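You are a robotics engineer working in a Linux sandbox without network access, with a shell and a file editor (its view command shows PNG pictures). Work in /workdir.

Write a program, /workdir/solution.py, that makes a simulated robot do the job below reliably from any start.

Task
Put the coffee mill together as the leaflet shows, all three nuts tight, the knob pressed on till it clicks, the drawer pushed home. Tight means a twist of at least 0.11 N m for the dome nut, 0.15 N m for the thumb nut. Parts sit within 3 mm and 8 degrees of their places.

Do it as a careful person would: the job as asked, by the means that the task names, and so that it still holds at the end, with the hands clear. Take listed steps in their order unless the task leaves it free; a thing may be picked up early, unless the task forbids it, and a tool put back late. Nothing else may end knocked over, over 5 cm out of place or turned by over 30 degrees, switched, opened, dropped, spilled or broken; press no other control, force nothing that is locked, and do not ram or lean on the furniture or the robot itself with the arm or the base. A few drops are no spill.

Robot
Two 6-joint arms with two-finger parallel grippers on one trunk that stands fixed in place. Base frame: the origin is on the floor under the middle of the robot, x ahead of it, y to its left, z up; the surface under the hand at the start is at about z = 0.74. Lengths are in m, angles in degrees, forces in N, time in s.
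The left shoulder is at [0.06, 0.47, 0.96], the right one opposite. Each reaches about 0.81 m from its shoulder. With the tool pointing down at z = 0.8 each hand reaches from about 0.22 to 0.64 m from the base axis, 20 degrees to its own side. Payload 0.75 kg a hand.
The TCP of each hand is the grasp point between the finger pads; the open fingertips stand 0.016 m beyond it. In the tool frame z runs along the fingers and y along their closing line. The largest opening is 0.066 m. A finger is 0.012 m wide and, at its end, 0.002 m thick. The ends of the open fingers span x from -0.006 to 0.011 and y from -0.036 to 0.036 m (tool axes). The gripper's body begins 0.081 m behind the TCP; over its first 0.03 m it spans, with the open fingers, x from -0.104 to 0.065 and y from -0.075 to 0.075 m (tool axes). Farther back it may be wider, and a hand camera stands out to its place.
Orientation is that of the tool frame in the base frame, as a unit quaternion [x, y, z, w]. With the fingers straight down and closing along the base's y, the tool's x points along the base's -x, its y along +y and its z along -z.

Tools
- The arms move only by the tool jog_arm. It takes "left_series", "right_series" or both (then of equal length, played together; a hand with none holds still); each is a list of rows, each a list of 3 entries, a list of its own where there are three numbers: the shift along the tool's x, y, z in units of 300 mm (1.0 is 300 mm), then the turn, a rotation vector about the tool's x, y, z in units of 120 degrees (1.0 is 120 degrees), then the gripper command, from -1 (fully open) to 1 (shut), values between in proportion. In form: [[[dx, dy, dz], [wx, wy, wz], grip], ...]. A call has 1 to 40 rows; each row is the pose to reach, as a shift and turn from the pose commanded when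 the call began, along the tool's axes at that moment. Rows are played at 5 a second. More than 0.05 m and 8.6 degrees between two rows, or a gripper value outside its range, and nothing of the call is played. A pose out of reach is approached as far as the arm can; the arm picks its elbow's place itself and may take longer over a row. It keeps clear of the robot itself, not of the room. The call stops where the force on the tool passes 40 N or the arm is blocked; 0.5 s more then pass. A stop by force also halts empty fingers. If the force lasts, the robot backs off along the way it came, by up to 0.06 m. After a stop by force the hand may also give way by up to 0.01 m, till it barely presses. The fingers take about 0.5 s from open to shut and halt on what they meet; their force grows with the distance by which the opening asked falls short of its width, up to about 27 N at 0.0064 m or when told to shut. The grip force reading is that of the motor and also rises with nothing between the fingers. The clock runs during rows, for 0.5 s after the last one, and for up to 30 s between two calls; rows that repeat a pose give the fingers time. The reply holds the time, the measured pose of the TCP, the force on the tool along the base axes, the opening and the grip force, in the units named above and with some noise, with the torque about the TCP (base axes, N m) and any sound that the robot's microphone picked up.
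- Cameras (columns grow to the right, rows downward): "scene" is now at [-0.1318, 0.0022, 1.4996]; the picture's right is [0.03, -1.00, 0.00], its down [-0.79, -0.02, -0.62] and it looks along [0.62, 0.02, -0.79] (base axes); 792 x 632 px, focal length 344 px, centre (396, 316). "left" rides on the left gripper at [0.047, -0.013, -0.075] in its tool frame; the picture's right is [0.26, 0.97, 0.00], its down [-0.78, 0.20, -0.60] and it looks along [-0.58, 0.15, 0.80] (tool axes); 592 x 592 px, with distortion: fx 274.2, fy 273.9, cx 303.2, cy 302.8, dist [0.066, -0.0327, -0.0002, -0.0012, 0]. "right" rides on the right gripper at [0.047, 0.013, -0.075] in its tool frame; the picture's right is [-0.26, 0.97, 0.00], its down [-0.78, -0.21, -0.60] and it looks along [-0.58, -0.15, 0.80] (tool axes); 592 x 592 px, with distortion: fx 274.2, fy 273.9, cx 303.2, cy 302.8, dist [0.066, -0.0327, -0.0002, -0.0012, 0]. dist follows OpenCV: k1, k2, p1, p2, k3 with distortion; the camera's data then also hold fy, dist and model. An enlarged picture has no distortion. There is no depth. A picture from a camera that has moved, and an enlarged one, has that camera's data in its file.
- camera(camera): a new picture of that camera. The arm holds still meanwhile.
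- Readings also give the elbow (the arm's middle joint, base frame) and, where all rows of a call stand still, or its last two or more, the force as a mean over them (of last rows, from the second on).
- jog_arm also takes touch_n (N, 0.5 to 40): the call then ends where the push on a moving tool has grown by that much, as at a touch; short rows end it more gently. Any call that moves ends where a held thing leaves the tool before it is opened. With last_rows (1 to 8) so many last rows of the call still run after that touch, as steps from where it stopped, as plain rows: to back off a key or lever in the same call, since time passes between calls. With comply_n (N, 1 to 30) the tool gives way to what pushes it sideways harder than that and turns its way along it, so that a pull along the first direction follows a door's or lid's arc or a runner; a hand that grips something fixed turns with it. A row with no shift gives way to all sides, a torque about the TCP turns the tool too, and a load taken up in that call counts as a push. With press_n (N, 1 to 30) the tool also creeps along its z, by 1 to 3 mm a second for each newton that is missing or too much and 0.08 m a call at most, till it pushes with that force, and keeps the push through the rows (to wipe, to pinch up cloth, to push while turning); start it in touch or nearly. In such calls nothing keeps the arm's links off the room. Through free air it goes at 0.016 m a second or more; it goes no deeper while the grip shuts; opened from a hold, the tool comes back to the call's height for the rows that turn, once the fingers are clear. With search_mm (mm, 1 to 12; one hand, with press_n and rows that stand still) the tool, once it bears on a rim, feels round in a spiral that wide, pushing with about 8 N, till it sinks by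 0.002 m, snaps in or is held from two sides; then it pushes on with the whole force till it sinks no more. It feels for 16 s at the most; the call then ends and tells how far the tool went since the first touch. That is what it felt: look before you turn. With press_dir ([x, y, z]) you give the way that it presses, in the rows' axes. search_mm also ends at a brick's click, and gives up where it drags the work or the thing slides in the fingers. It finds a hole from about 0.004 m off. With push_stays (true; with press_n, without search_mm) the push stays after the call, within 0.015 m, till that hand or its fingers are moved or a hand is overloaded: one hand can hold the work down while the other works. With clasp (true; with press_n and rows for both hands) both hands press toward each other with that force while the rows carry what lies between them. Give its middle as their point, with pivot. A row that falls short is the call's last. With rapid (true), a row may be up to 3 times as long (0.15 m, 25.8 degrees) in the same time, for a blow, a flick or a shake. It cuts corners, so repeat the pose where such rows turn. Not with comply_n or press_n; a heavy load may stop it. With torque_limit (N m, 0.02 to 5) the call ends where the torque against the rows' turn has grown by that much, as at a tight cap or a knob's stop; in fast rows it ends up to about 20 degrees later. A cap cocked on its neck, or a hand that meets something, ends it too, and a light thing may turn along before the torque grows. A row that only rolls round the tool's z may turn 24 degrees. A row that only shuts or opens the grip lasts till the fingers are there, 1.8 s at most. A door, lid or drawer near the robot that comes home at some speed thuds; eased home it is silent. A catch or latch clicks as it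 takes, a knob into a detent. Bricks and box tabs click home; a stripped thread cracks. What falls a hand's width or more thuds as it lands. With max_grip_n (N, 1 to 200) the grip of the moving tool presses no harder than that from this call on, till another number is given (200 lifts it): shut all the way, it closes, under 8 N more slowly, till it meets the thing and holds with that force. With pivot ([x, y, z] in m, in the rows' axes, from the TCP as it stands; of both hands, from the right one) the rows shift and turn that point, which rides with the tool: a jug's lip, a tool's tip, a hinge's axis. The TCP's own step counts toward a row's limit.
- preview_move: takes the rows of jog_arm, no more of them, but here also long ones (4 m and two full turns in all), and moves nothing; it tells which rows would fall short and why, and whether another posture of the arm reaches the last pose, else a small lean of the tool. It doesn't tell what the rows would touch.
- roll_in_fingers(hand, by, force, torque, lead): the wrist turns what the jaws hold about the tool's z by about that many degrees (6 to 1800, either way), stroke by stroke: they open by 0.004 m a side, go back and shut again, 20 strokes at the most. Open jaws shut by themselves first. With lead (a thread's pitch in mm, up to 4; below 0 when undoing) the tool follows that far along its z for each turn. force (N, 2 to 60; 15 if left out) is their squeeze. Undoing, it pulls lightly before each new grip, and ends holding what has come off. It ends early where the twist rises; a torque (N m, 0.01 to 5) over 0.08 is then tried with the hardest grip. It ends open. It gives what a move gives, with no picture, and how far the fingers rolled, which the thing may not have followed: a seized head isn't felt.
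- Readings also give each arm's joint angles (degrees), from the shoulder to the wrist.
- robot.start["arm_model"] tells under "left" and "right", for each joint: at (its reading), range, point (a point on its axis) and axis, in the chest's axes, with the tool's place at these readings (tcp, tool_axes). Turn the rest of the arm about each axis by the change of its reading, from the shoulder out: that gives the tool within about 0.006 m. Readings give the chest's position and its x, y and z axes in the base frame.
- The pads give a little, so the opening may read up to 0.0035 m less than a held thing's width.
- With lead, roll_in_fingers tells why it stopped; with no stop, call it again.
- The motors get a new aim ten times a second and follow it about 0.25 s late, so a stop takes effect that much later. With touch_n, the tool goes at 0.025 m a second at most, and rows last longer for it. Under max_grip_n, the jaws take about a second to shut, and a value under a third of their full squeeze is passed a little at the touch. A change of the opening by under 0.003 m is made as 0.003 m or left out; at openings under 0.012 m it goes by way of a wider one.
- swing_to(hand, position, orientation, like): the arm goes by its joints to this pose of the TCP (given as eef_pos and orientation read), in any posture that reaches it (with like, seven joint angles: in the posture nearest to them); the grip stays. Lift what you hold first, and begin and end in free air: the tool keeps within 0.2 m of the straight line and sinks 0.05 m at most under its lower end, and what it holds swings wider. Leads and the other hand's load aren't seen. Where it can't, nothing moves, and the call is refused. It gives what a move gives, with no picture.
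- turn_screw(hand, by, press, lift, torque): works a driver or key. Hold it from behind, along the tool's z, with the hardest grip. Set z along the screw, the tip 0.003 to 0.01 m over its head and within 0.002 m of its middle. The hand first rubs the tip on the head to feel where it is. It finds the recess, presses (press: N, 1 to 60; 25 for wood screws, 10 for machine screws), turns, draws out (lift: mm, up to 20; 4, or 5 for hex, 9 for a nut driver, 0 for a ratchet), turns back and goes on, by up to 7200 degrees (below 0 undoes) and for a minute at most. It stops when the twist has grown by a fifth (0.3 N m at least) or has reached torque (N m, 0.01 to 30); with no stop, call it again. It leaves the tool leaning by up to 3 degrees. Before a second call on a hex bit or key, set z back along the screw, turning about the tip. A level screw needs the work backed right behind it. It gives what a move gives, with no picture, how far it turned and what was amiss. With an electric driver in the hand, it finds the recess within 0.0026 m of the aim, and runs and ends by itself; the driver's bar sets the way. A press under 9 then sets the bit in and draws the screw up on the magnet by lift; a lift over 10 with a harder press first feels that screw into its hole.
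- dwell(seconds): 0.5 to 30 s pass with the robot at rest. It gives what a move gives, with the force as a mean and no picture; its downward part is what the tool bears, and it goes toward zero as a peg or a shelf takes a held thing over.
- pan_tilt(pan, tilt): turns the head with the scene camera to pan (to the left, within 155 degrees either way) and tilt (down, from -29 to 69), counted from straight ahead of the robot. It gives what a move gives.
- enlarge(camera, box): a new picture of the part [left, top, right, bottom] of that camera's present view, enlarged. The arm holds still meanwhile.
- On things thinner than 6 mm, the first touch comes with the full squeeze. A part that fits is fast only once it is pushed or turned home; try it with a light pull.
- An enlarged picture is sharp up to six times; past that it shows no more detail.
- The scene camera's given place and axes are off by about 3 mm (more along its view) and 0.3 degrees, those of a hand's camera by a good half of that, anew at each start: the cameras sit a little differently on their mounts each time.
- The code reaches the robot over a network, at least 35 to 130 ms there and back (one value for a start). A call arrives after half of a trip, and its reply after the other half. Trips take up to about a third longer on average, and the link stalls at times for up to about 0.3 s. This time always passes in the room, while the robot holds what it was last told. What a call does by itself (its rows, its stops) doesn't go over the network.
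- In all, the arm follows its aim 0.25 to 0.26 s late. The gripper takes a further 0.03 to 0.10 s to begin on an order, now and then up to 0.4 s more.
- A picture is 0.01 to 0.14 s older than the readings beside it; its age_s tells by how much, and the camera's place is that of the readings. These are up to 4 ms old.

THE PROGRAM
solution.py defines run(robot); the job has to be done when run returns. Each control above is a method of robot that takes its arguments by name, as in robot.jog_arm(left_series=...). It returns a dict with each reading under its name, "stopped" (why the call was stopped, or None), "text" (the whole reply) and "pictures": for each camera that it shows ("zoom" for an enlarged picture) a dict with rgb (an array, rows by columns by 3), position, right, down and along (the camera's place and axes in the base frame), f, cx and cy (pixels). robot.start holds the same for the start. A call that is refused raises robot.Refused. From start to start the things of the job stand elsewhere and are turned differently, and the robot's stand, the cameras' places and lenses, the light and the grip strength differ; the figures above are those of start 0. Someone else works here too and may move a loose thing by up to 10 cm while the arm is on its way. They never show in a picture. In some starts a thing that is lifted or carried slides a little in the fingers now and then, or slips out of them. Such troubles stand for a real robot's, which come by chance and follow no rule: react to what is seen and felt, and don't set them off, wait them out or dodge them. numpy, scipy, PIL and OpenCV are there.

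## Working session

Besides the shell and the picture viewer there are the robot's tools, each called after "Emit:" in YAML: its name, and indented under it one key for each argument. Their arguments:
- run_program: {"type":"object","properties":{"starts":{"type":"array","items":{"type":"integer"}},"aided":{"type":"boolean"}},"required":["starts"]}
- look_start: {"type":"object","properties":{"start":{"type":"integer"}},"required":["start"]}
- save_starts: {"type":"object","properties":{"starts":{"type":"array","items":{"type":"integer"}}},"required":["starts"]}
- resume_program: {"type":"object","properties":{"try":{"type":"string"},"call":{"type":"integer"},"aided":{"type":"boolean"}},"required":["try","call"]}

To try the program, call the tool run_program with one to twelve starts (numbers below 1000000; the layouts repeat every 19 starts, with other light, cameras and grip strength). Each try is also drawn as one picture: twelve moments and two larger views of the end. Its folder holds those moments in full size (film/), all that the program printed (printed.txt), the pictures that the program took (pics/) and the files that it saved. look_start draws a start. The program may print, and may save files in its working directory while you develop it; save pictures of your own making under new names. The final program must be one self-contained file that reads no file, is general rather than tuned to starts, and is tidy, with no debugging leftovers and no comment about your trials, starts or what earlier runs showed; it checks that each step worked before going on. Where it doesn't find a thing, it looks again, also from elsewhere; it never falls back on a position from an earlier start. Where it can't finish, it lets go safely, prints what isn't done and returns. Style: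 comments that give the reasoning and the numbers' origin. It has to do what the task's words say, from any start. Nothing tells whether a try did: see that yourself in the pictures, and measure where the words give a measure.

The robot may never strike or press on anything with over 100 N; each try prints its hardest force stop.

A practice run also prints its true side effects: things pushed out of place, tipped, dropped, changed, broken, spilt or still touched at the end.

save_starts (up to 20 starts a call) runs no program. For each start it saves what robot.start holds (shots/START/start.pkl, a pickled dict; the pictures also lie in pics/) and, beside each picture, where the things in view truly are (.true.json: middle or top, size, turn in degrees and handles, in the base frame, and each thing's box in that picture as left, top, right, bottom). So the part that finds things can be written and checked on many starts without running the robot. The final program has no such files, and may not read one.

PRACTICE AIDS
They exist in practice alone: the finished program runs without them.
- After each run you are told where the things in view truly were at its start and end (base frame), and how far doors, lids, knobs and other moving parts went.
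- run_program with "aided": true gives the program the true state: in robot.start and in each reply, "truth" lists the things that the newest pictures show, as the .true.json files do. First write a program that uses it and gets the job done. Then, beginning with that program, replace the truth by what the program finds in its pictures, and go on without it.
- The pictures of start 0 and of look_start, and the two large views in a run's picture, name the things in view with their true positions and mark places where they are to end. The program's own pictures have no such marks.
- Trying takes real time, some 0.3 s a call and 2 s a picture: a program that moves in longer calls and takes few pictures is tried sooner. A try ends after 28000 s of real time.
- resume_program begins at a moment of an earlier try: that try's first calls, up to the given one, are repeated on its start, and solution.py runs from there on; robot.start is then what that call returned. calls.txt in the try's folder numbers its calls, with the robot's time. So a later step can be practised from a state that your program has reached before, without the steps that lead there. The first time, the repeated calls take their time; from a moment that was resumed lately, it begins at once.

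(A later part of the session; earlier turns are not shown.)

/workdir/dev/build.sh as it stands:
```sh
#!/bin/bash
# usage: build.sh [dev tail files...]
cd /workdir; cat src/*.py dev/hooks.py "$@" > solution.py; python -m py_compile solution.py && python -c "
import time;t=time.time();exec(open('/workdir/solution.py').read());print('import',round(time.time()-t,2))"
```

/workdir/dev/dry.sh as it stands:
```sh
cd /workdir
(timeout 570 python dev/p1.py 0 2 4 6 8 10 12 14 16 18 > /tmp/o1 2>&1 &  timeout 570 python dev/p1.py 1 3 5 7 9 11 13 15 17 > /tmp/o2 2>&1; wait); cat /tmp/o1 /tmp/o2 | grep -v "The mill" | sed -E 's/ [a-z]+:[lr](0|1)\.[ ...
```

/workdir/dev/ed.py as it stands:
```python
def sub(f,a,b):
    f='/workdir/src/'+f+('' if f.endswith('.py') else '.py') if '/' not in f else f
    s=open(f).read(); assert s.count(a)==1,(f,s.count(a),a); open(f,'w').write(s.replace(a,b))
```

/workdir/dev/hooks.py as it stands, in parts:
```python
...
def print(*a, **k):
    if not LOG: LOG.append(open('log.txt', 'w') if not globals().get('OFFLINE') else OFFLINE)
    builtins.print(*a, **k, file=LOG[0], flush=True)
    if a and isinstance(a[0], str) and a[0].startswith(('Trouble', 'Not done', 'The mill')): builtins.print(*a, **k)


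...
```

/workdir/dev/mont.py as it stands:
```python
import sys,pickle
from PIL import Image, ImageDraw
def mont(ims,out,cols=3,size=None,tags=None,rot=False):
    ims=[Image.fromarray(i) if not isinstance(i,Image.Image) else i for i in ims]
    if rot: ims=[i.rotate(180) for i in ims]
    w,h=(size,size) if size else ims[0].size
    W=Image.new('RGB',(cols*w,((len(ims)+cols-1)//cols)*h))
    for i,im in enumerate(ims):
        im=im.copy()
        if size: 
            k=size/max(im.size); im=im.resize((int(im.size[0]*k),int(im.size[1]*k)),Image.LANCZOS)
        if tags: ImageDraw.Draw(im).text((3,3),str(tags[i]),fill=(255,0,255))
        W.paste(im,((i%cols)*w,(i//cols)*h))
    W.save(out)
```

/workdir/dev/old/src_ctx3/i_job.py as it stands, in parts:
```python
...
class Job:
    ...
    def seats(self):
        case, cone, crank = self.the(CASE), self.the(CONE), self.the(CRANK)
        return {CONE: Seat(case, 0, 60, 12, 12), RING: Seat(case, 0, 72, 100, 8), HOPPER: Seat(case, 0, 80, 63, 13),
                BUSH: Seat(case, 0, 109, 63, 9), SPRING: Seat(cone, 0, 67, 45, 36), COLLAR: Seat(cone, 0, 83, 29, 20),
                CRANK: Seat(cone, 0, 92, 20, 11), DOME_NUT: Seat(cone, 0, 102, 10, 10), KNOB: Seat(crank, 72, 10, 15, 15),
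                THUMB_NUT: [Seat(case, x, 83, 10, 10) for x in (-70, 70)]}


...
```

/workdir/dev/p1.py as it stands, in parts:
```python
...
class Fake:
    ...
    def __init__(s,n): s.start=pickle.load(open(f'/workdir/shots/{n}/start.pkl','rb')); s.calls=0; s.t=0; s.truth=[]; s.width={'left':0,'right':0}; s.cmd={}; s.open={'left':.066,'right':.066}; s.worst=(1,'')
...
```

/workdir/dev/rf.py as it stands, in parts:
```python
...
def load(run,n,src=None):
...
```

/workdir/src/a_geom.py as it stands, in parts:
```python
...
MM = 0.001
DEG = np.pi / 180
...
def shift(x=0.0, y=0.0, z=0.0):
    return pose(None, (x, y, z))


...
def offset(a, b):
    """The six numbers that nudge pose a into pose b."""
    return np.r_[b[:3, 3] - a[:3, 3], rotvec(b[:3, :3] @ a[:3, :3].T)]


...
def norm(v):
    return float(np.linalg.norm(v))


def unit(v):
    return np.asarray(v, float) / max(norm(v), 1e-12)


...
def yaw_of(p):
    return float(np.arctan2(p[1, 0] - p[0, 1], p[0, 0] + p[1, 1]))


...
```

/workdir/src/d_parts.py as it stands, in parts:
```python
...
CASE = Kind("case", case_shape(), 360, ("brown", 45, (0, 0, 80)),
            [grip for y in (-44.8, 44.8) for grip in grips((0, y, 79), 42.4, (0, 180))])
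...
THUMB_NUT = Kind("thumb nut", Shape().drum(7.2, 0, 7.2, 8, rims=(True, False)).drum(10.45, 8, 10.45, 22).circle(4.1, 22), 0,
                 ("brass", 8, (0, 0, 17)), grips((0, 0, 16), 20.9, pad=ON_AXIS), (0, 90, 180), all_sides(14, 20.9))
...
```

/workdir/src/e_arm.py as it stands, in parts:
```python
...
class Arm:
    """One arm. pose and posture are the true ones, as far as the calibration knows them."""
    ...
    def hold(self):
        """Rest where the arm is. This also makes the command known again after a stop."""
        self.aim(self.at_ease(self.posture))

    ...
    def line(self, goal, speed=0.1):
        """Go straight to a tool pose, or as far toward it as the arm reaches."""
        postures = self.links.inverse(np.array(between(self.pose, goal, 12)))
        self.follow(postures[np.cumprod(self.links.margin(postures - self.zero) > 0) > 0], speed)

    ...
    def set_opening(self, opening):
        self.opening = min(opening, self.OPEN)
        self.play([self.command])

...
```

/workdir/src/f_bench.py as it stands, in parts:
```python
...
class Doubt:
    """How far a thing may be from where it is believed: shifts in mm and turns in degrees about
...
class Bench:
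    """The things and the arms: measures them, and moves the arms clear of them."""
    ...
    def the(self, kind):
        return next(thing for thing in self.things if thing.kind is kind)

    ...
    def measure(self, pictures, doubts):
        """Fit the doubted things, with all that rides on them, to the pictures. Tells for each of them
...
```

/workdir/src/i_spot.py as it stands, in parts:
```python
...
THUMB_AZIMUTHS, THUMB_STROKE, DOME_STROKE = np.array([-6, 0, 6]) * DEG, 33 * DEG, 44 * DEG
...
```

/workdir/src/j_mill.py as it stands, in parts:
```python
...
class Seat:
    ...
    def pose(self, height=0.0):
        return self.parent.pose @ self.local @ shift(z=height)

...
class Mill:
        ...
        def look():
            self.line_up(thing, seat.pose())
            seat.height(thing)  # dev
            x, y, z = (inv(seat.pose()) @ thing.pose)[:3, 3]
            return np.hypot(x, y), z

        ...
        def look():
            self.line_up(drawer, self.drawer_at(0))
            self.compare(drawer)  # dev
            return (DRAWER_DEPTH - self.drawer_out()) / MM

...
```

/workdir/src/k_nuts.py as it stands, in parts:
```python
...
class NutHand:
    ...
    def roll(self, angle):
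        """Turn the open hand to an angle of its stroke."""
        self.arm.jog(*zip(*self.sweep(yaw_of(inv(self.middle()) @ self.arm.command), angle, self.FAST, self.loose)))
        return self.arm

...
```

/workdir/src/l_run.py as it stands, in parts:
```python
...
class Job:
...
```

```bash
cd /workdir/dev && cat > t1.py <<'E'
from rf import *
import builtins,time; print=builtins.print
Bench.fitted=lambda *a:None
for run,n in (('050_start40',54),('050_start54',43),('050_start54',44),('050_start54',45),('050_start54',46)):
  for sh,yw,reps in ((7,4,1),(7,7,1),(10,8,1),(10,8,2)):
    b,pics,doubts,d=load(run,n); b.facing=0; case=b.the(CASE); L=case.local; t=time.time()
    nut=[t for t in b.things if t.kind is THUMB_NUT and t.parent is case][0]
    for k in range(reps): f0=b.measure(pics[:1],[Doubt(case,(sh,sh,1),(0,0,yw),nut.pose[:3,3])])[case]
    f=b.measure(pics,doubts)
    print(run,n,sh,yw,reps,round(f0,2),round(f[case],2),round(f[nut],2),(case.pose[:3,3]/MM).round(1),round(yaw_of(case.pose)/DEG,1),'from',(L[:2,3]/MM).round(),round(yaw_of(L)/DEG),round(time.time()-t,1))
E
python t1.py
```

```text
050_start40 54 7 4 1 0.73 0.73 0.79 [400.2 -14.4 739. ] 136.0 from [386. -23.] 150 2.5
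050_start40 54 7 7 1 0.73 0.73 0.79 [400.2 -14.4 739. ] 136.0 from [386. -23.] 150 2.4
050_start40 54 10 8 1 0.73 0.74 0.78 [400.2 -14.4 739.1] 136.0 from [386. -23.] 150 2.4
050_start40 54 10 8 2 0.73 0.75 0.79 [400.2 -14.4 739.1] 136.0 from [386. -23.] 150 3.1
050_start54 43 7 4 1 0.96 0.96 0.8 [385.8 -41.6 739.8] 144.8 from [375. -40.] 149 1.9
050_start54 43 7 7 1 0.97 0.96 0.8 [385.8 -41.6 739.8] 144.8 from [375. -40.] 149 2.0
050_start54 43 10 8 1 0.96 0.96 0.8 [385.7 -41.7 739.8] 144.8 from [375. -40.] 149 2.0
050_start54 43 10 8 2 0.98 0.96 0.81 [385.7 -41.7 739.8] 144.8 from [375. -40.] 149 3.0
050_start54 44 7 4 1 0.98 0.97 0.83 [400.4 -43.8 739.9] 138.0 from [384. -44.] 148 2.1
050_start54 44 7 7 1 0.97 0.97 0.83 [400.4 -43.7 739.9] 137.9 from [384. -44.] 148 2.3
050_start54 44 10 8 1 0.97 0.97 0.83 [400.4 -43.7 739.9] 137.9 from [384. -44.] 148 2.1
050_start54 44 10 8 2 0.97 0.97 0.83 [400.4 -43.8 739.9] 137.9 from [384. -44.] 148 3.1
050_start54 45 7 4 1 0.82 0.71 0.92 [401.5 -41.5 739.7] 137.7 from [384. -44.] 148 2.2
050_start54 45 7 7 1 0.82 0.71 0.91 [401.6 -41.5 739.7] 137.7 from [384. -44.] 148 2.2
050_start54 45 10 8 1 0.83 0.72 0.91 [401.7 -41.5 739.7] 137.8 from [384. -44.] 148 2.3
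050_start54 45 10 8 2 0.83 0.72 0.92 [401.6 -41.5 739.7] 137.8 from [384. -44.] 148 2.8
050_start54 46 7 4 1 0.66 0.71 0.89 [402.  -41.5 739.5] 137.6 from [384. -44.] 148 2.4
050_start54 46 7 7 1 0.75 0.71 0.9 [401.8 -41.4 739.5] 137.7 from [384. -44.] 148 2.4
050_start54 46 10 8 1 0.74 0.71 0.9 [401.9 -41.5 739.5] 137.6 from [384. -44.] 148 2.1
050_start54 46 10 8 2 0.8 0.72 0.9 [401.9 -41.5 739.5] 137.7 from [384. -44.] 148 2.6
```

```bash
cd /workdir && cat > /tmp/e3.py <<'E'
import sys; sys.path.insert(0,'/workdir/dev')
from ed import sub
sub('j_mill','''                # The case slides at about 4 N, so the hand may have pushed it along.
                self.bench.measure(pictures[:1], [Doubt(self.case, (7, 7, 1), (0, 0, 4))])''','''                # The case is light enough for the hand to have pushed or turned it.
                self.bench.measure(pictures[:1], [Doubt(self.case, (7, 7, 1), (0, 0, 7), points.mean(0))])''')
sub('k_nuts','(0.5, 0.5, 2), self.nut.pose','(0.5, 0.5, 3), self.nut.pose')
E
python /tmp/e3.py; sed -n 70,90p dev/p1.py | cut -c1-260; bash dev/dry.sh
```

```text
    for th in job.survey.missing:
        if th.kind.grips:
            th.local=standing(.45,.3,TABLE); th.local=next(job.hands.free_spots(th,th.kind.rests[0]))[0]; OUT.append('+'+th.kind.name)
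    return job
if __name__=='__main__':
  for n in [int(a) for a in sys.argv[1:] if a!='-v'] or range(19):
    OUT=[]; job=layout(n); t0=time.time()
    try: job.run()
    except SystemExit: pass
    c=job.mill.case.pose
    say(n,c[:2,3]/MM,round(yaw_of(c)/DEG),' '.join(OUT),'t',round(job.bench.robot.t),'calls',job.bench.robot.calls,'cpu',round(time.time()-t0),flush=True)
0 [360. -30.] 150 +thumb nut... ring:l2.0/10.. thumb:r5.4/30...... [r az240 dir50 tilt70 up1]. knob:r2.6/40 drawer:l4.2/28 t 906 calls 941 cpu 135
2 [360. -30.] 150............ crank:r2.1/20. [r az240 dir50 tilt70 up1] knob:r3.3/40. drawer:l2.4/28 t 895 calls 955 cpu 18
4 [300. -30.] 135 +cone burr...... thumb:l3.3/15...... [r az300 dir40 tilt70 up1] knob:r2.7/40. drawer:l2.5/28 t 916 calls 952 cpu 22
6 [420. 120.] -180.... hopper:r3.6/40....... dome:r4.2/40 [l az90 dir290 tilt70 up1] knob:r2.1/40. drawer:l3.1/28 t 911 calls 932 cpu 15
8 [360. -30.] 150 +spring. case:r2.7/10.......... [r az240 dir50 tilt70 up1] knob:r3.8/40 drawer:l4.9/28 t 805 calls 853 cpu 16
10 [360. -30.] 150........... [r az240 dir50 tilt70 up1] knob:r4.6/40 drawer:l3.4/28 t 778 calls 827 cpu 23
12 [380. -30.] 150 knob:l2.3/2........... [r az300 dir55 tilt70 up1]. knob:l3.0/40 drawer:l4.1/28 t 851 calls 905 cpu 23
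14 [360.  30.] 135. crank:l2.8/20........... [l az150 dir305 tilt70 up1] knob:r2.4/40 drawer:l4.4/28 t 841 calls 881 cpu 16
16 [360. -30.] 150 case:r2.0/10... thumb:r9.5/48...... [r az240 dir50 tilt70 up1]. knob:r2.6/40 drawer:l3.8/28 t 828 calls 869 cpu 36
18 [360.  30.] 135.............. [l az150 dir305 tilt70 up1] knob:l5.8/70. drawer:l2.7/28 t 899 calls 963 cpu 25
1 [360.  30.] 30..... thumb:r3.2/30 thumb:l4.3/20... crank:l9.1/48. [l az240 dir310 tilt70 up1]. knob:r2.1/40 drawer:r3.0/30 drawer:r2.5/28 t 913 calls 941 cpu 85
3 [360.  30.] 135...... thumb:l2.1/15... collar:r2.2/10.. [l az150 dir305 tilt70 up1]. knob:r2.2/40 drawer:l4.4/28 t 938 calls 945 cpu 24
5 [300.  30.] 135...... cone:l6.0/70......... [l az150 dir320 tilt70 up1]. knob:l3.9/60. drawer:l2.9/28 t 990 calls 1049 cpu 56
7 [300. -30.] 135....... thumb:l2.9/15...... [r az300 dir40 tilt70 up1] knob:r4.1/50. drawer:l2.5/28 t 940 calls 982 cpu 23
9 [360.  30.] 135..... thumb:l2.1/15...... [l az150 dir305 tilt70 up1] knob:r2.0/18 knob:r2.4/40 drawer:l4.4/28 t 864 calls 899 cpu 23
11 [420. 120.] -180.......... collar:r4.4/40... [l az90 dir290 tilt70 up1] knob:r3.1/40. drawer:l3.2/28 t 902 calls 960 cpu 17
13 [360.  30.] 135.......... crank:r2.1/10. [l az150 dir305 tilt70 up1]. knob:r2.2/40. drawer:l2.8/28 t 857 calls 921 cpu 24
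15 [360.  30.] 135.... thumb:l9.5/40...... [l az150 dir305 tilt70 up1] knob:r3.1/40. drawer:l2.8/28 t 868 calls 877 cpu 34
17 [360.  30.] 135............. [l az150 dir305 tilt70 up1] knob:r2.5/18 knob:r2.4/40 drawer:l2.4/30 drawer:l2.9/28 t 932 calls 981 cpu 25
```

```bash
cd /workdir && cat > /tmp/e4.py <<'E'
import sys; sys.path.insert(0,'/workdir/dev')
from ed import sub
sub('k_nuts','''    def __init__(self, mill, nut, seat, arm, azimuth, stroke):
        self.mill, self.nut, self.seat, self.arm, self.azimuth, self.stroke = mill, nut, seat, arm, azimuth, stroke
''','''    def __init__(self, mill, nut, seat, arm, azimuth, stroke, home=None):
        self.mill, self.nut, self.seat, self.arm, self.azimuth, self.stroke = mill, nut, seat, arm, azimuth, stroke
        self.home = home  # where on the table a thumb nut's stud is to stay
''')
sub('k_nuts','''    def run(self, way):
''','''    def draw_home(self):
        """Draw the case back by the nut if the strokes have shuffled it off the work spot."""
        way = np.zeros(3) if self.home is None else (self.home - self.nut.pose[:3, 3]) * [1, 1, 0]
        if norm(way) > 12 * MM:
            arm, case = self.roll(0), self.mill.case
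            arm.set_opening(0.0)
            before = arm.pose
            # The hand trails its command by 5 mm or more before the case slides.
            arm.line(shift(*way + 5 * MM * unit(way)) @ before, 0.03)
            arm.hold()
            arm.set_opening(self.loose)
            print('drawn', way / MM, offset(before, arm.pose)[:3] / MM)  # dev
            case.local = shift(*offset(before, arm.pose)[:2]) @ case.local
            self.look()

    def run(self, way):
''')
sub('k_nuts','''            heights.append(self.look())
''','''            heights.append(self.look())
            self.draw_home()
''')
sub('k_nuts','''        self.mill, self.bench, self.hands = mill, mill.bench, mill.hands
''','''        self.mill, self.bench, self.hands = mill, mill.bench, mill.hands
        self.studs = None  # their places before any nut is turned
''')
sub('k_nuts','''        seat = self.mill.seats[THUMB_NUT][number]
''','''        self.studs = self.studs or [seat.pose()[:3, 3] for seat in self.mill.seats[THUMB_NUT]]
        seat = self.mill.seats[THUMB_NUT][number]
''')
sub('k_nuts','''azimuth, THUMB_STROKE)
        # Pads''','''azimuth, THUMB_STROKE, self.studs[number])
        # Pads''')
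E
python /tmp/e4.py; python dev/p1.py 8 | cut -c1-300; cat > dev/t_cap.py <<'E'

_jog = Arm.jog
def _capped(self, *a, **k):
    if self.robot.t > 2700: builtins.print('time cap'); raise SystemExit
    return _jog(self, *a, **k)
Arm.jog = _capped
Job.TRIES = 4
E
bash dev/build.sh dev/t_cap.py
```

```text
The mill is put together.
8 [360. -30.] 150 +spring crank:r0.5/0 case:r2.7/10 cone:l0.3/10 ring:l1.7/10 hopper:r0.3/10 thumb:r0.0/0 thumb:l0.0/0 bush:l0.9/20 spring:l0.9/10 collar:r0.3/0 crank:r0.6/0 dome:r0.4/0 [r az240 dir50 tilt70 up1] knob:r3.8/40 drawer:l4.9/28 t 805 calls 853 cpu 17
```

Emit:
run_program:
  starts: [54,40,62,63]

```text
start 54: the program ran to its end; ended at 1678 s after 1265 calls; force stops 0; side effects: none; picture: runs/051_start54/film.png
truly, at the start (base frame, m): mill case middle [0.463, 0.003, 0.786], turned -92.0 degrees; cone burr middle [0.58, 0.33, 0.796], turned 69.0 degrees; ring burr middle [0.585, 0.112, 0.751], turned -156.0 degrees; bean hopper middle [0.56, -0.21, 0.759], turned -91.0 degrees; shaft bush middle [0.372, 0.224, 0.749], turned -56.0 degrees; burr spring middle [0.549, 0.4, 0.748], turned 40.0 degrees; thrust collar middle [0.458, -0.289, 0.744], turned -140.0 degrees; mill crank middle [0.405, -0.197, 0.752], turned 147.0 degrees; grounds drawer middle [0.49, 0.25, 0.76], turned -84.0 degrees; thumb nut middle [0.408, 0.356, 0.751], turned -143.0 degrees; thumb nut middle [0.637, -0.024, 0.751], turned -32.0 degrees; dome nut middle [0.33, -0.213, 0.748], turned 23.0 degrees; crank knob middle [0.31, -0.459, 0.753], turned 111.0 degrees; parts block middle [0.5, 0.39, 0.752], turned -90.0 degrees
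truly, at the end (base frame, m): mill case middle [0.351, -0.031, 0.786], turned 153.0 degrees; cone burr middle [0.35, -0.03, 0.856], turned -33.0 degrees; ring burr middle [0.352, -0.03, 0.823], turned 153.0 degrees; bean hopper middle [0.351, -0.03, 0.839], turned -26.0 degrees; shaft bush middle [0.35, -0.03, 0.858], turned -71.0 degrees; burr spring middle [0.35, -0.03, 0.875], turned 10.0 degrees; thrust collar middle [0.349, -0.03, 0.887], turned -93.0 degrees; mill crank middle [0.315, -0.016, 0.904], turned 158.0 degrees; grounds drawer middle [0.366, -0.002, 0.77], turned 153.0 degrees; thumb nut middle [0.289, 0.001, 0.835], turned 101.0 degrees; thumb nut middle [0.414, -0.062, 0.835], turned 8.0 degrees; dome nut middle [0.348, -0.029, 0.912], turned 12.0 degrees; crank knob middle [0.281, -0.002, 0.918], turned -68.0 degrees; parts block middle [0.5, 0.39, 0.752], turned -90.0 degrees
The mill is put together.
calls 1265 t 1678.0 pics 278 cpu 273

start 40: the program ran to its end; ended at 2693 s after 1949 calls; force stops 0; side effects: none; picture: runs/051_start40/film.png
truly, at the start (base frame, m): mill case middle [0.476, 0.104, 0.786], turned 176.0 degrees; cone burr middle [0.322, 0.41, 0.796], turned -38.0 degrees; ring burr middle [0.354, 0.294, 0.751], turned 177.0 degrees; bean hopper middle [0.486, -0.097, 0.759], turned -128.0 degrees; shaft bush middle [0.429, 0.287, 0.749], turned 62.0 degrees; burr spring middle [0.518, 0.536, 0.748], turned -86.0 degrees; thrust collar middle [0.325, -0.024, 0.744], turned -98.0 degrees; mill crank middle [0.353, -0.105, 0.752], turned 95.0 degrees; grounds drawer middle [0.528, 0.291, 0.76], turned -117.0 degrees; thumb nut middle [0.309, 0.145, 0.751], turned 129.0 degrees; thumb nut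 middle [0.635, -0.141, 0.751], turned 122.0 degrees; dome nut middle [0.427, -0.228, 0.748], turned -169.0 degrees; crank knob middle [0.319, -0.308, 0.753], turned 131.0 degrees
truly, at the end (base frame, m): mill case middle [0.355, -0.054, 0.786], turned 160.0 degrees; cone burr middle [0.354, -0.053, 0.856], turned 148.0 degrees; ring burr middle [0.355, -0.053, 0.823], turned 70.0 degrees; bean hopper middle [0.356, -0.053, 0.839], turned -20.0 degrees; shaft bush middle [0.355, -0.053, 0.858], turned -20.0 degrees; burr spring middle [0.354, -0.053, 0.875], turned 161.0 degrees; thrust collar middle [0.354, -0.052, 0.887], turned -102.0 degrees; mill crank middle [0.319, -0.039, 0.904], turned 160.0 degrees; grounds drawer middle [0.366, -0.023, 0.77], turned 160.0 degrees; thumb nut middle [0.29, -0.03, 0.835], turned 106.0 degrees; thumb nut middle [0.421, -0.078, 0.835], turned 140.0 degrees; dome nut middle [0.353, -0.052, 0.912], turned 137.0 degrees; crank knob middle [0.285, -0.027, 0.918], turned -106.0 degrees; parts block middle [0.5, 0.44, 0.752], turned -90.0 degrees
Trouble: the jaws missed the drawer.
Trouble: the drawer does not go home.
Trouble: the drawer does not go home.
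Trouble: the drawer does not go home.
Not done: the drawer pushed home.
calls 1949 t 2693.4 pics 402 cpu 387

start 62: the program ran to its end; ended at 2321 s after 1802 calls; force stops 0; side effects: none; picture: runs/051_start62/film.png
truly, at the start (base frame, m): mill case middle [0.498, 0.101, 0.786], turned 90.0 degrees; cone burr middle [0.291, 0.321, 0.749], turned -91.0 degrees; ring burr middle [0.366, 0.175, 0.751], turned -164.0 degrees; bean hopper middle [0.484, -0.134, 0.759], turned 68.0 degrees; shaft bush middle [0.53, 0.449, 0.749], turned 167.0 degrees; burr spring middle [0.278, 0.376, 0.748], turned -59.0 degrees; thrust collar middle [0.45, -0.276, 0.744], turned 43.0 degrees; mill crank middle [0.304, -0.159, 0.752], turned 116.0 degrees; grounds drawer middle [0.38, 0.479, 0.76], turned 90.0 degrees; thumb nut middle [0.368, -0.036, 0.751], turned -21.0 degrees; thumb nut middle [0.264, 0.068, 0.751], turned 132.0 degrees; dome nut middle [0.336, -0.279, 0.748], turned -152.0 degrees; crank knob middle [0.316, 0.066, 0.753], turned -102.0 degrees; parts block middle [0.394, 0.331, 0.752], turned -80.0 degrees
truly, at the end (base frame, m): mill case middle [0.325, 0.003, 0.786], turned 132.0 degrees; cone burr middle [0.324, 0.003, 0.856], turned 36.0 degrees; ring burr middle [0.325, 0.003, 0.823], turned 132.0 degrees; bean hopper middle [0.324, 0.003, 0.839], turned 133.0 degrees; shaft bush middle [0.324, 0.003, 0.858], turned 43.0 degrees; burr spring middle [0.323, 0.003, 0.875], turned -106.0 degrees; thrust collar middle [0.323, 0.004, 0.887], turned 59.0 degrees; mill crank middle [0.296, 0.028, 0.904], turned 138.0 degrees; grounds drawer middle [0.349, 0.024, 0.77], turned 132.0 degrees; thumb nut middle [0.372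, -0.049, 0.835], turned 179.0 degrees; thumb nut middle [0.278, 0.054, 0.835], turned 51.0 degrees; dome nut middle [0.322, 0.004, 0.912], turned -74.0 degrees; crank knob middle [0.269, 0.053, 0.919], turned -178.0 degrees; parts block middle [0.394, 0.331, 0.752], turned -80.0 degrees
The mill is put together.
calls 1802 t 2321.4 pics 359 cpu 349

start 63: the program ran to its end; ended at 2337 s after 1749 calls; force stops 0; side effects: none; picture: runs/051_start63/film.png
truly, at the start (base frame, m): mill case middle [0.449, 0.098, 0.786], turned -3.0 degrees; cone burr middle [0.425, 0.573, 0.796], turned 66.0 degrees; ring burr middle [0.664, 0.425, 0.751], turned 76.0 degrees; bean hopper middle [0.563, -0.067, 0.759], turned 0.0 degrees; shaft bush middle [0.354, 0.397, 0.749], turned 147.0 degrees; burr spring middle [0.425, 0.291, 0.748], turned -160.0 degrees; thrust collar middle [0.342, -0.022, 0.744], turned -12.0 degrees; mill crank middle [0.497, -0.275, 0.752], turned 69.0 degrees; grounds drawer middle [0.521, 0.252, 0.76], turned 24.0 degrees; thumb nut middle [0.371, 0.241, 0.751], turned 146.0 degrees; thumb nut middle [0.557, -0.16, 0.751], turned -37.0 degrees; dome nut middle [0.504, -0.195, 0.748], turned -145.0 degrees; crank knob middle [0.409, -0.281, 0.753], turned -146.0 degrees
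truly, at the end (base frame, m): mill case middle [0.405, 0.061, 0.786], turned 20.0 degrees; cone burr middle [0.406, 0.062, 0.856], turned 94.0 degrees; ring burr middle [0.405, 0.061, 0.823], turned 20.0 degrees; bean hopper middle [0.405, 0.061, 0.839], turned 20.0 degrees; shaft bush middle [0.406, 0.062, 0.858], turned 110.0 degrees; thrust collar middle [0.407, 0.062, 0.887], turned -48.0 degrees; mill crank middle [0.442, 0.072, 0.904], turned 15.0 degrees; grounds drawer middle [0.416, 0.031, 0.77], turned 20.0 degrees; thumb nut middle [0.339, 0.037, 0.835], turned 143.0 degrees; thumb nut middle [0.471, 0.085, 0.835], turned -22.0 degrees; dome nut middle [0.408, 0.062, 0.912], turned 27.0 degrees; crank knob middle [0.478, 0.081, 0.919], turned -127.0 degrees; parts block middle [0.55, 0.44, 0.752], turned -90.0 degrees
Trouble: the fingers met something above the dome nut.
The mill is put together.
calls 1749 t 2337.0 pics 348 cpu 373
```

```bash
cd /workdir; for r in 40 62 63 54; do echo "## $r"; grep "^===\|^Trouble\|BOUND\|^drawn\|^slid\|^relay\|^hold" runs/051_start$r/log.txt | cut -c1-90 | sed 's/ at call [0-9]*//; s/ cpu.*//' | tr '\n' ';'; echo; done
```

```text
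## 40
=== s01 t 57.8;slide left [360. -30. 740.] 150.0 ['hopper', 'crank', 'collar'];slid [-17.  -10.7] -3;slid [-4.9 -2.1] -2;=== s02 t 177.9;=== s03 t 227.7;=== s04 t 289.6;=== s05 t 350.7;=== s06 t 599.5;=== s07 t 858.2;=== s08 t 911.8;=== s09 t 960.7;=== s10 t 1012.7;=== s11 t 1135.1;=== dome_on t 1179.2;hold 3.9 right 0 -99 70 0.015;=== s12 t 2157.1;=== s13 t 2244.5;relay drawer left [533.4 165.4 740. ] 0 0.2;Trouble: the jaws missed the drawer.;Trouble: the drawer does not go home.;Trouble: the drawer does not go home.;Trouble: the drawer does not go home.;
## 62
=== s01 t 56.8;slide left [320.   0. 740.] 135.0 ['knob', 'ring burr', 'thumb nut', 'thumb nut'];slid [-16.3 -10.8] 0;slid [-3.7 -2.6] -1;=== s02 t 199.3;relay cone burr left [645.1 360.  755.5] 96 0.3;=== s03 t 300.5;=== s04 t 415.2;=== s05 t 473.9;drawn [-11.1   8.5  -0. ] [0.4 1.3 0.1];=== s06 t 823.5;drawn [-14.1   4.9  -0. ] [-7.4  5.8 -0.2];drawn [-8.5 -8.6 -0. ] [-1.7 -3.3 -0. ];drawn [-7.4 -9.6 -0. ] [-0.7 -3.3 -0.2];=== s07 t 1104.8;=== s08 t 1271.1;=== s09 t 1317.9;=== s10 t 1358.9;=== s11 t 1419.3;=== dome_on t 1459.2;hold 2.5 left 210 -178 70 0.015;=== s12 t 1870.0;relay knob left [544.6 141.6 750.9] 82 0.0;=== s13 t 2100.2;relay drawer left [470.3 128.  740. ] 0 1.0;=== s14 t 2307.4;
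## 63
=== s01 t 59.8;slide left [400.  60. 740.] 14.999999999999998 ['collar'];slid [-14.2 -12.7] 0;slid [-9.9 -7.2] -1;slid [-4.4 -1.9] -2;=== s02 t 113.2;=== s03 t 156.8;=== s04 t 227.8;=== s05 t 283.2;=== s06 t 515.4;relay thumb nut right [ 350. -150.  740.] 0 0.2;=== s07 t 837.0;=== s08 t 898.3;=== s09 t 943.4;=== s10 t 993.2;=== s11 t 1048.9;=== dome_on t 1093.7;hold 3.3 left 330 -80 70 0.015;Trouble: the fingers met something above the dome nut.;=== dome_on t 1388.2;hold 3.7 left 210 -85 70 0.015;=== s12 t 2078.1;=== s13 t 2181.6;relay drawer left [ 349.3 -120.   740. ] 0 4.9;=== s14 t 2324.3;
## 54
=== s01 t 55.2;slide right [360. -30. 740.] 150.0 [];slid [-12.1   8.8] -15;slid [-1.  -0.9] -3;=== s02 t 89.8;=== s03 t 148.7;=== s04 t 215.2;=== s05 t 282.9;drawn [ 1.8 12.8 -0. ] [ 8.4  8.5 -0.1];drawn [-6.3 10.4  0. ] [ 1.3  2.1 -0.4];=== s06 t 593.1;drawn [-12.    6.7  -0. ] [-7.8  7.8 -0.3];=== s07 t 835.4;=== s08 t 883.5;=== s09 t 931.5;=== s10 t 983.0;=== s11 t 1035.2;=== dome_on t 1076.6;hold 2.4 right 240 -102 70 0.015;=== s12 t 1430.0;relay knob right [ 365.4 -278.4  750.9] 82 0.5;=== s13 t 1557.9;=== s14 t 1664.5;
```

```bash
cd /workdir && grep -v "opening\|rated\|creep" runs/051_start40/log.txt | sed -n '/=== s13/,$p' | cut -c1-250 | tail -75
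```

```text
 fit 178 call 1635 t 2344.7: case [-0.2 -0.3 0. ] [ 0.1 -0.1 0.2]; cone burr [ 0. -0.  0.1] [ 0.1 0. -0.3]; crank [ 0. -0. 0.] [0. 0. 0.]; drawer [ 0. -0.  0.1] [-0.1 -0.1 0. ] | case:0.90(208)/0.81(47) drawer:0.93(375)/0.71(373) hopper:0.95(268)/0.0
drawer [ -3.5 -93.1   5.5] [-4.1 -0.2 -6.2]
drawer [ -8.  -88.1   6.2] [-3.1  0.2 -5.4]
drawer [-10.2 -85.4   5.9] [-3.6  1.  -5.8]
drawer [-10.1 -85.2   5.8] [-3.6  0.9 -5.4]
 fit 179 call 1656 t 2363.2: case [-0.9 -2.6 0.2] [0. 0. 0.1]; cone burr [-0. -0.  0.1] [ 0.1 -0.3 -1. ]; crank [ 0. -0. 0.] [ 0.1 -0.1 0. ]; drawer [ 0.4 -0.1 -0.7] [-1.3 6.1 -0.5] | case:0.82(205)/0.76(50) drawer:0.89(369)/0.77(360) hopper:0.96(267
drawer [ -8.5 -93.2   9.2] [-9.9  2.2 -4.4]
 fit 180 call 1661 t 2372.2: case [-0.2 -0.5 -0.5] [-0. 0. -0.]; cone burr [ 0. -0.  0.1] [0.1 0. 0.2]; crank [ 0. -0. 0.] [0. 0.1 0. ]; drawer [ 0.  0.1 -0. ] [ 0.6 -1.7 -0.2] | case:0.87(179)/1.00(30) drawer:0.86(371)/0.86(369) hopper:0.89(227)/0.0
drawer [  -2.8 -108.3   21.3] [-2.8 -0.9 -6.1]
drawer [ -9.2 -90.8   5.9] [-3.6  0.8 -5.7]
 fit 181 call 1679 t 2388.4: case [-0.6 -1.3 0.6] [-0.2 0.1 -0.1]; cone burr [-0. -0.  0.2] [ 0.2 -0. -1.2]; crank [ 0. -0. 0.] [-0.1 0.3 0. ]; drawer [ 0.1 0.1 -0.2] [ 0.1 -1. -0. ] | case:0.98(204)/0.91(43) drawer:0.58(376)/0.78(367) hopper:1.00(26
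drawer [ -6.4 -93.3   5.7] [-3.   0.2 -5.8]
drawer [ -7.3 -86.2   5.2] [-3.   0.4 -5.7]
drawer [-10.7 -85.6   4.9] [-3.   1.1 -5.3]
drawer [ -6.2 -69.4   4.4] [-2.5 -0.1 -3.1]
 fit 182 call 1697 t 2404.6: case [ 0.4 0.5 -0.1] [0.1 0. 0.4]; cone burr [ 0. -0.  0.1] [ 0. -0.1 0.4]; crank [ 0. 0. -0.] [-0. 0. 0.]; drawer [-0. -0.1 -0.1] [ 0.3 -1.5 0.3] | case:0.81(200)/0.24(34) drawer:0.84(328)/0.85(323) hopper:1.00(266)/0.00
drawer [ -5.6 -69.    3.9] [-1.  -0.3 -3.9]
drawer [  1.  -55.4   4. ] [-2.  -2.5 -1.1]
 fit 183 call 1711 t 2417.2: case [-2.9 -1.6 0. ] [ 0.2 -0.1 -0. ]; cone burr [ 0. -0. -0.] [-0.  0.  0.1]; crank [-0. 0. -0.] [-0.1 0.  0. ]; drawer [ 0.4 0.1 -0.7] [-0.3 -2.8 0.3] | case:0.72(214)/0.18(44) drawer:0.88(329)/0.69(325) hopper:1.00(276
drawer [  0.5 -58.5   2.4] [ 0.8 -2.3 -1.2]
drawer [ -0.5 -43.5   2.7] [ 0.6 -1.7 -0.5]
 fit 184 call 1722 t 2426.3: case [-0.1 -0.2 -0.1] [-0.1 0.2 1.4]; cone burr [ 0. -0.  0.1] [0.1 0. 0.4]; crank [-0. 0. -0.] [-0. 0. 0.]; drawer [-0.1 -0.1 -0.5] [ 0.4 -0.9 0.3] | case:0.79(220)/0.59(49) drawer:0.88(314)/0.76(308) hopper:0.97(283)/0.
drawer [ -1.9 -45.2   2.8] [ 1.  -1.8 -2.5]
drawer [ -2.5 -39.8   2.6] [ 0.8 -1.9 -1.3]
 fit 185 call 1728 t 2431.9: case [-0.1 -0.1 0.2] [0.1 0. 0.6]; cone burr [-0. 0. -0.] [-0. -0.1 -0.2]; crank [-0. 0. -0.] [-0. -0. 0.]; drawer [ 0. 0. -0.] [-0.2 -1. -0.1] | case:0.70(224)/0.31(48) drawer:0.88(306)/0.72(302) hopper:0.97(288)/0.00(0)
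drawer [ -1.5 -39.9   1.9] [ 1.6 -1.9 -1.9]
drawer [ -3.1 -39.    1.8] [ 1.8 -1.9 -1.8]
 fit 186 call 1734 t 2439.8: case [-0.9 -0.7 -0.7] [-0.7 0.1 0.9]; cone burr [-0. -0. -0.] [ 0. -0.2 -0.3]; crank [-0. -0. 0.] [0. 0. 0.]; drawer [ 0.5 -3.4 -1.3] [ 3.1 0.2 -0.5] | case:0.79(217)/0.32(57) drawer:0.97(200)/0.73(303) hopper:0.92(161)/0
drawer [ -2.6 -42.4   0.5] [ 5.  -1.7 -2.4]
 fit 187 call 1761 t 2465.4: case [-2. -6.1 1. ] [-0.1 -0.1 0.1]; cone burr [-0.  0. -0.2] [-0.  0.  1.3]; crank [ 0. -0. -0.] [-0.  0.2 0. ]; drawer [ 0.1 -1.5 0.9] [-1.1 0. -0.1] | case:0.88(389)/0.68(133) drawer:0.77(164)/0.96(273) hopper:0.93(193
drawer [ 0.1 -1.5  0.9] [-1.1  0.  -0.1]
drawer [ 0.1 -1.5  0.9] [-1.1  0.  -0.1]
 fit 188 call 1764 t 2469.2: case [-1.1 -1. -0.4] [ 0.2 0.2 -0.5]; cone burr [-0. -0. 0.] [ 0. -0.1 -0.4]; crank [-0. -0. 0.] [-0. -0.1 0. ]; drawer [-0.2 -1.3 -0.2] [-0.5 -0.  0. ] | case:0.84(251)/0.90(48) drawer:0.99(147)/0.96(220) hopper:0.97(153
drawer [-0.1 -2.8  0.7] [-1.7 -0.  -0.1]
 fit 189 call 1781 t 2487.3: case [-1. -4.1 0.4] [-0.2 0.  0.6]; cone burr [ 0.  0. -0.1] [-0.  0.1 0.9]; crank [ 0. 0. -0.] [0. 0.1 0. ]; drawer [ 0.1 -1.8 0.9] [-1.1 0.1 0. ] | case:0.88(356)/0.84(86) drawer:0.90(165)/0.96(272) hopper:0.93(210)/0.0
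drawer [ 0.1 -1.8  0.9] [-1.1  0.1  0. ]
drawer [ 0.1 -1.8  0.9] [-1.1  0.1  0. ]
 fit 190 call 1784 t 2491.4: case [-0.9 -0.6 -0.6] [ 0.3 0. -0.1]; cone burr [ 0. -0. 0.] [ 0. -0. -0.7]; crank [-0.1 -0.  0. ] [-0. -0.1 0. ]; drawer [-0.2 0.2 0.2] [ 1.3 0. -0. ] | case:0.86(284)/0.91(79) drawer:0.92(149)/0.96(223) hopper:0.94(159)
drawer [-0.1 -1.7  1.2] [0.2 0.1 0. ]
 fit 191 call 1800 t 2508.5: case [0.5 0.1 0.5] [-0.3 0.  0.1]; cone burr [ 0. 0. -0.] [-0.  0.  0.3]; crank [ 0. -0. 0.] [0. 0. 0.]; drawer [-0. -2.1 1.1] [-1.1 0.1 0. ] | case:0.88(344)/0.74(69) drawer:0.92(167)/0.96(273) hopper:0.94(193)/0.00(0) k
drawer [-0.  -2.1  1.1] [-1.1  0.1  0. ]
Trouble: the drawer does not go home.
drawer [-0.  -2.1  1.1] [-1.1  0.1  0. ]
 fit 192 call 1818 t 2534.2: case [-1.7 -3.  1.3] [-0.4 0.3 0.2]; cone burr [ 0. -0.  0.1] [ 0.1 -0. -0.6]; crank [-0. -0. 0.] [-0. -0.1 0. ]; drawer [-0.1 -0.9 -0.3] [-0.5 0.  0.2] | case:0.85(247)/0.94(48) drawer:1.00(139)/0.97(214) hopper:0.91(153
drawer [-0.1 -3.   0.8] [-1.6  0.   0.2]
 fit 193 call 1834 t 2550.7: case [ 0.2 -1.2 0.4] [-0.3 0.  0.5]; cone burr [ 0.  0. -0.1] [-0.  0.  0.7]; crank [ 0. 0. -0.] [0. 0.1 0. ]; drawer [ 0. -2.1 1.1] [-1.1 0.1 0.1] | case:0.89(360)/0.67(79) drawer:0.81(167)/0.95(273) hopper:0.94(194)/0.0
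drawer [ 0.  -2.1  1.1] [-1.1  0.1  0.1]
drawer [ 0.  -2.1  1.1] [-1.1  0.1  0.1]
 fit 194 call 1837 t 2555.6: case [-1.1 -0.5 -0.1] [ 0.1 0.1 -0.3]; cone burr [-0. -0.  0.1] [-0. -0. -0.5]; crank [-0. -0. 0.] [-0. -0. 0.]; drawer [-0.1 -1.1 -0.3] [-0.7 -0.  0. ] | case:0.84(257)/0.82(49) drawer:1.00(152)/0.95(229) hopper:0.97(154
drawer [-0.1 -3.2  0.9] [-1.8  0.1  0.2]
 fit 195 call 1854 t 2573.5: case [-0.8 -5.  0.2] [-0.2 -0.1 0.9]; cone burr [ 0.  0. -0.1] [-0.1 0.1 0.8]; crank [ 0. -0. -0.] [-0.  0.1 0. ]; drawer [ 0.1 -1.9 1. ] [-1.3 0.1 0.1] | case:0.91(393)/0.76(139) drawer:0.81(165)/0.96(273) hopper:0.90(19
drawer [ 0.1 -1.9  1. ] [-1.3  0.1  0.1]
drawer [ 0.1 -1.9  1. ] [-1.3  0.1  0.1]
 fit 196 call 1857 t 2578.2: case [-0.7 -0.6 -0.2] [ 0.3 -0.  0.1]; cone burr [ 0. -0. 0.] [ 0.  0. -1.4]; crank [ 0. -0.  0.1] [-0. -0.1 0. ]; drawer [-0.1 0.3 0. ] [ 1.4 0.1 -0.1] | case:0.82(287)/0.90(79) drawer:1.00(152)/0.96(229) hopper:0.93(155
drawer [-0.1 -1.6  1. ] [0.1 0.1 0.1]
 fit 197 call 1873 t 2595.3: case [-1.8 -4.9 0.3] [-0.2 0.  1. ]; cone burr [-0.  0. -0.1] [-0.  0.  0.7]; crank [ 0. -0. -0.] [-0.  0.1 0. ]; drawer [ 0.2 -1.8 1. ] [-1.2 0.1 0. ] | case:0.91(391)/0.85(134) drawer:0.81(163)/0.97(273) hopper:0.88(191
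drawer [ 0.2 -1.8  1. ] [-1.2  0.1  0. ]
Trouble: the drawer does not go home.
drawer [ 0.2 -1.8  1. ] [-1.2  0.1  0. ]
 fit 198 call 1891 t 2622.4: case [-1.7 -3.1 1.6] [-0.4 0.3 0.3]; cone burr [ 0. -0.  0.1] [ 0.1 -0. -0.8]; crank [-0. -0.  0.1] [-0. -0.1 0. ]; drawer [-0.1 -1. -0.3] [-0.5 -0.  0.2] | case:0.85(248)/1.00(47) drawer:0.99(139)/0.94(211) hopper:0.96(1
drawer [ 0.1 -2.9  0.7] [-1.7  0.1  0.2]
 fit 199 call 1907 t 2639.9: case [-0. -1.8 0.2] [-0.3 0.  0.6]; cone burr [-0.  0. -0.1] [-0. -0.  0.9]; crank [-0. 0. -0.] [0. 0.1 0. ]; drawer [-0. -1.7 1.3] [-0.4 0.1 0.1] | case:0.88(316)/0.68(77) drawer:0.83(162)/0.93(273) hopper:0.94(196)/0.00
drawer [-0.  -1.7  1.3] [-0.4  0.1  0.1]
drawer [-0.  -1.7  1.3] [-0.4  0.1  0.1]
 fit 200 call 1910 t 2644.4: case [-0.5 -0.6 -0.4] [ 0.2 -0.1 0.1]; cone burr [-0. -0.  0.1] [ 0. -0.1 -0.5]; crank [-0.1 -0.  0.1] [-0. -0.1 0. ]; drawer [-0.1 0. -0.2] [ 0.5 0.1 -0.1] | case:0.82(287)/0.94(80) drawer:1.00(151)/0.95(228) hopper:0.94
drawer [-0.1 -1.7  1.2] [0.1 0.2 0.1]
 fit 201 call 1925 t 2660.5: case [0.5 0.4 0.2] [-0.2 -0.  0. ]; cone burr [-0.  0. -0.1] [ 0. -0.  0.7]; crank [ 0. -0. -0.] [0. 0. 0.]; drawer [-0. -2.1 1.1] [-1.1 0.1 0. ] | case:0.88(337)/0.76(68) drawer:0.93(167)/0.93(273) hopper:0.95(192)/0.00(
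drawer [-0.  -2.1  1.1] [-1.1  0.1  0. ]
drawer [-0.  -2.1  1.1] [-1.1  0.1  0. ]
 fit 202 call 1928 t 2664.5: case [-0.5 -0.6 -0.1] [ 0.2 -0.1 0. ]; cone burr [ 0. -0. 0.] [ 0.  0.1 -0.6]; crank [ 0. -0. 0.] [-0. -0.1 0. ]; drawer [-0.2 0.4 0. ] [ 1.2 0. -0. ] | case:0.86(285)/0.95(78) drawer:0.99(150)/0.96(224) hopper:0.95(152)/
drawer [-0.2 -1.7  1.1] [0.2 0.1 0. ]
 fit 203 call 1944 t 2680.8: case [-0.2 -1.3 0.2] [-0.1 -0.  0.3]; cone burr [-0.  0. -0.1] [ 0. -0.  0.7]; crank [-0. 0. -0.] [0. 0.1 0. ]; drawer [ 0.1 -1.9 0.9] [-0.9 0.1 -0. ] | case:0.88(351)/0.60(73) drawer:0.90(167)/0.96(272) hopper:0.89(193)/
drawer [ 0.1 -1.9  0.9] [-0.9  0.1 -0. ]
Trouble: the drawer does not go home.
Not done: the drawer pushed home.
```

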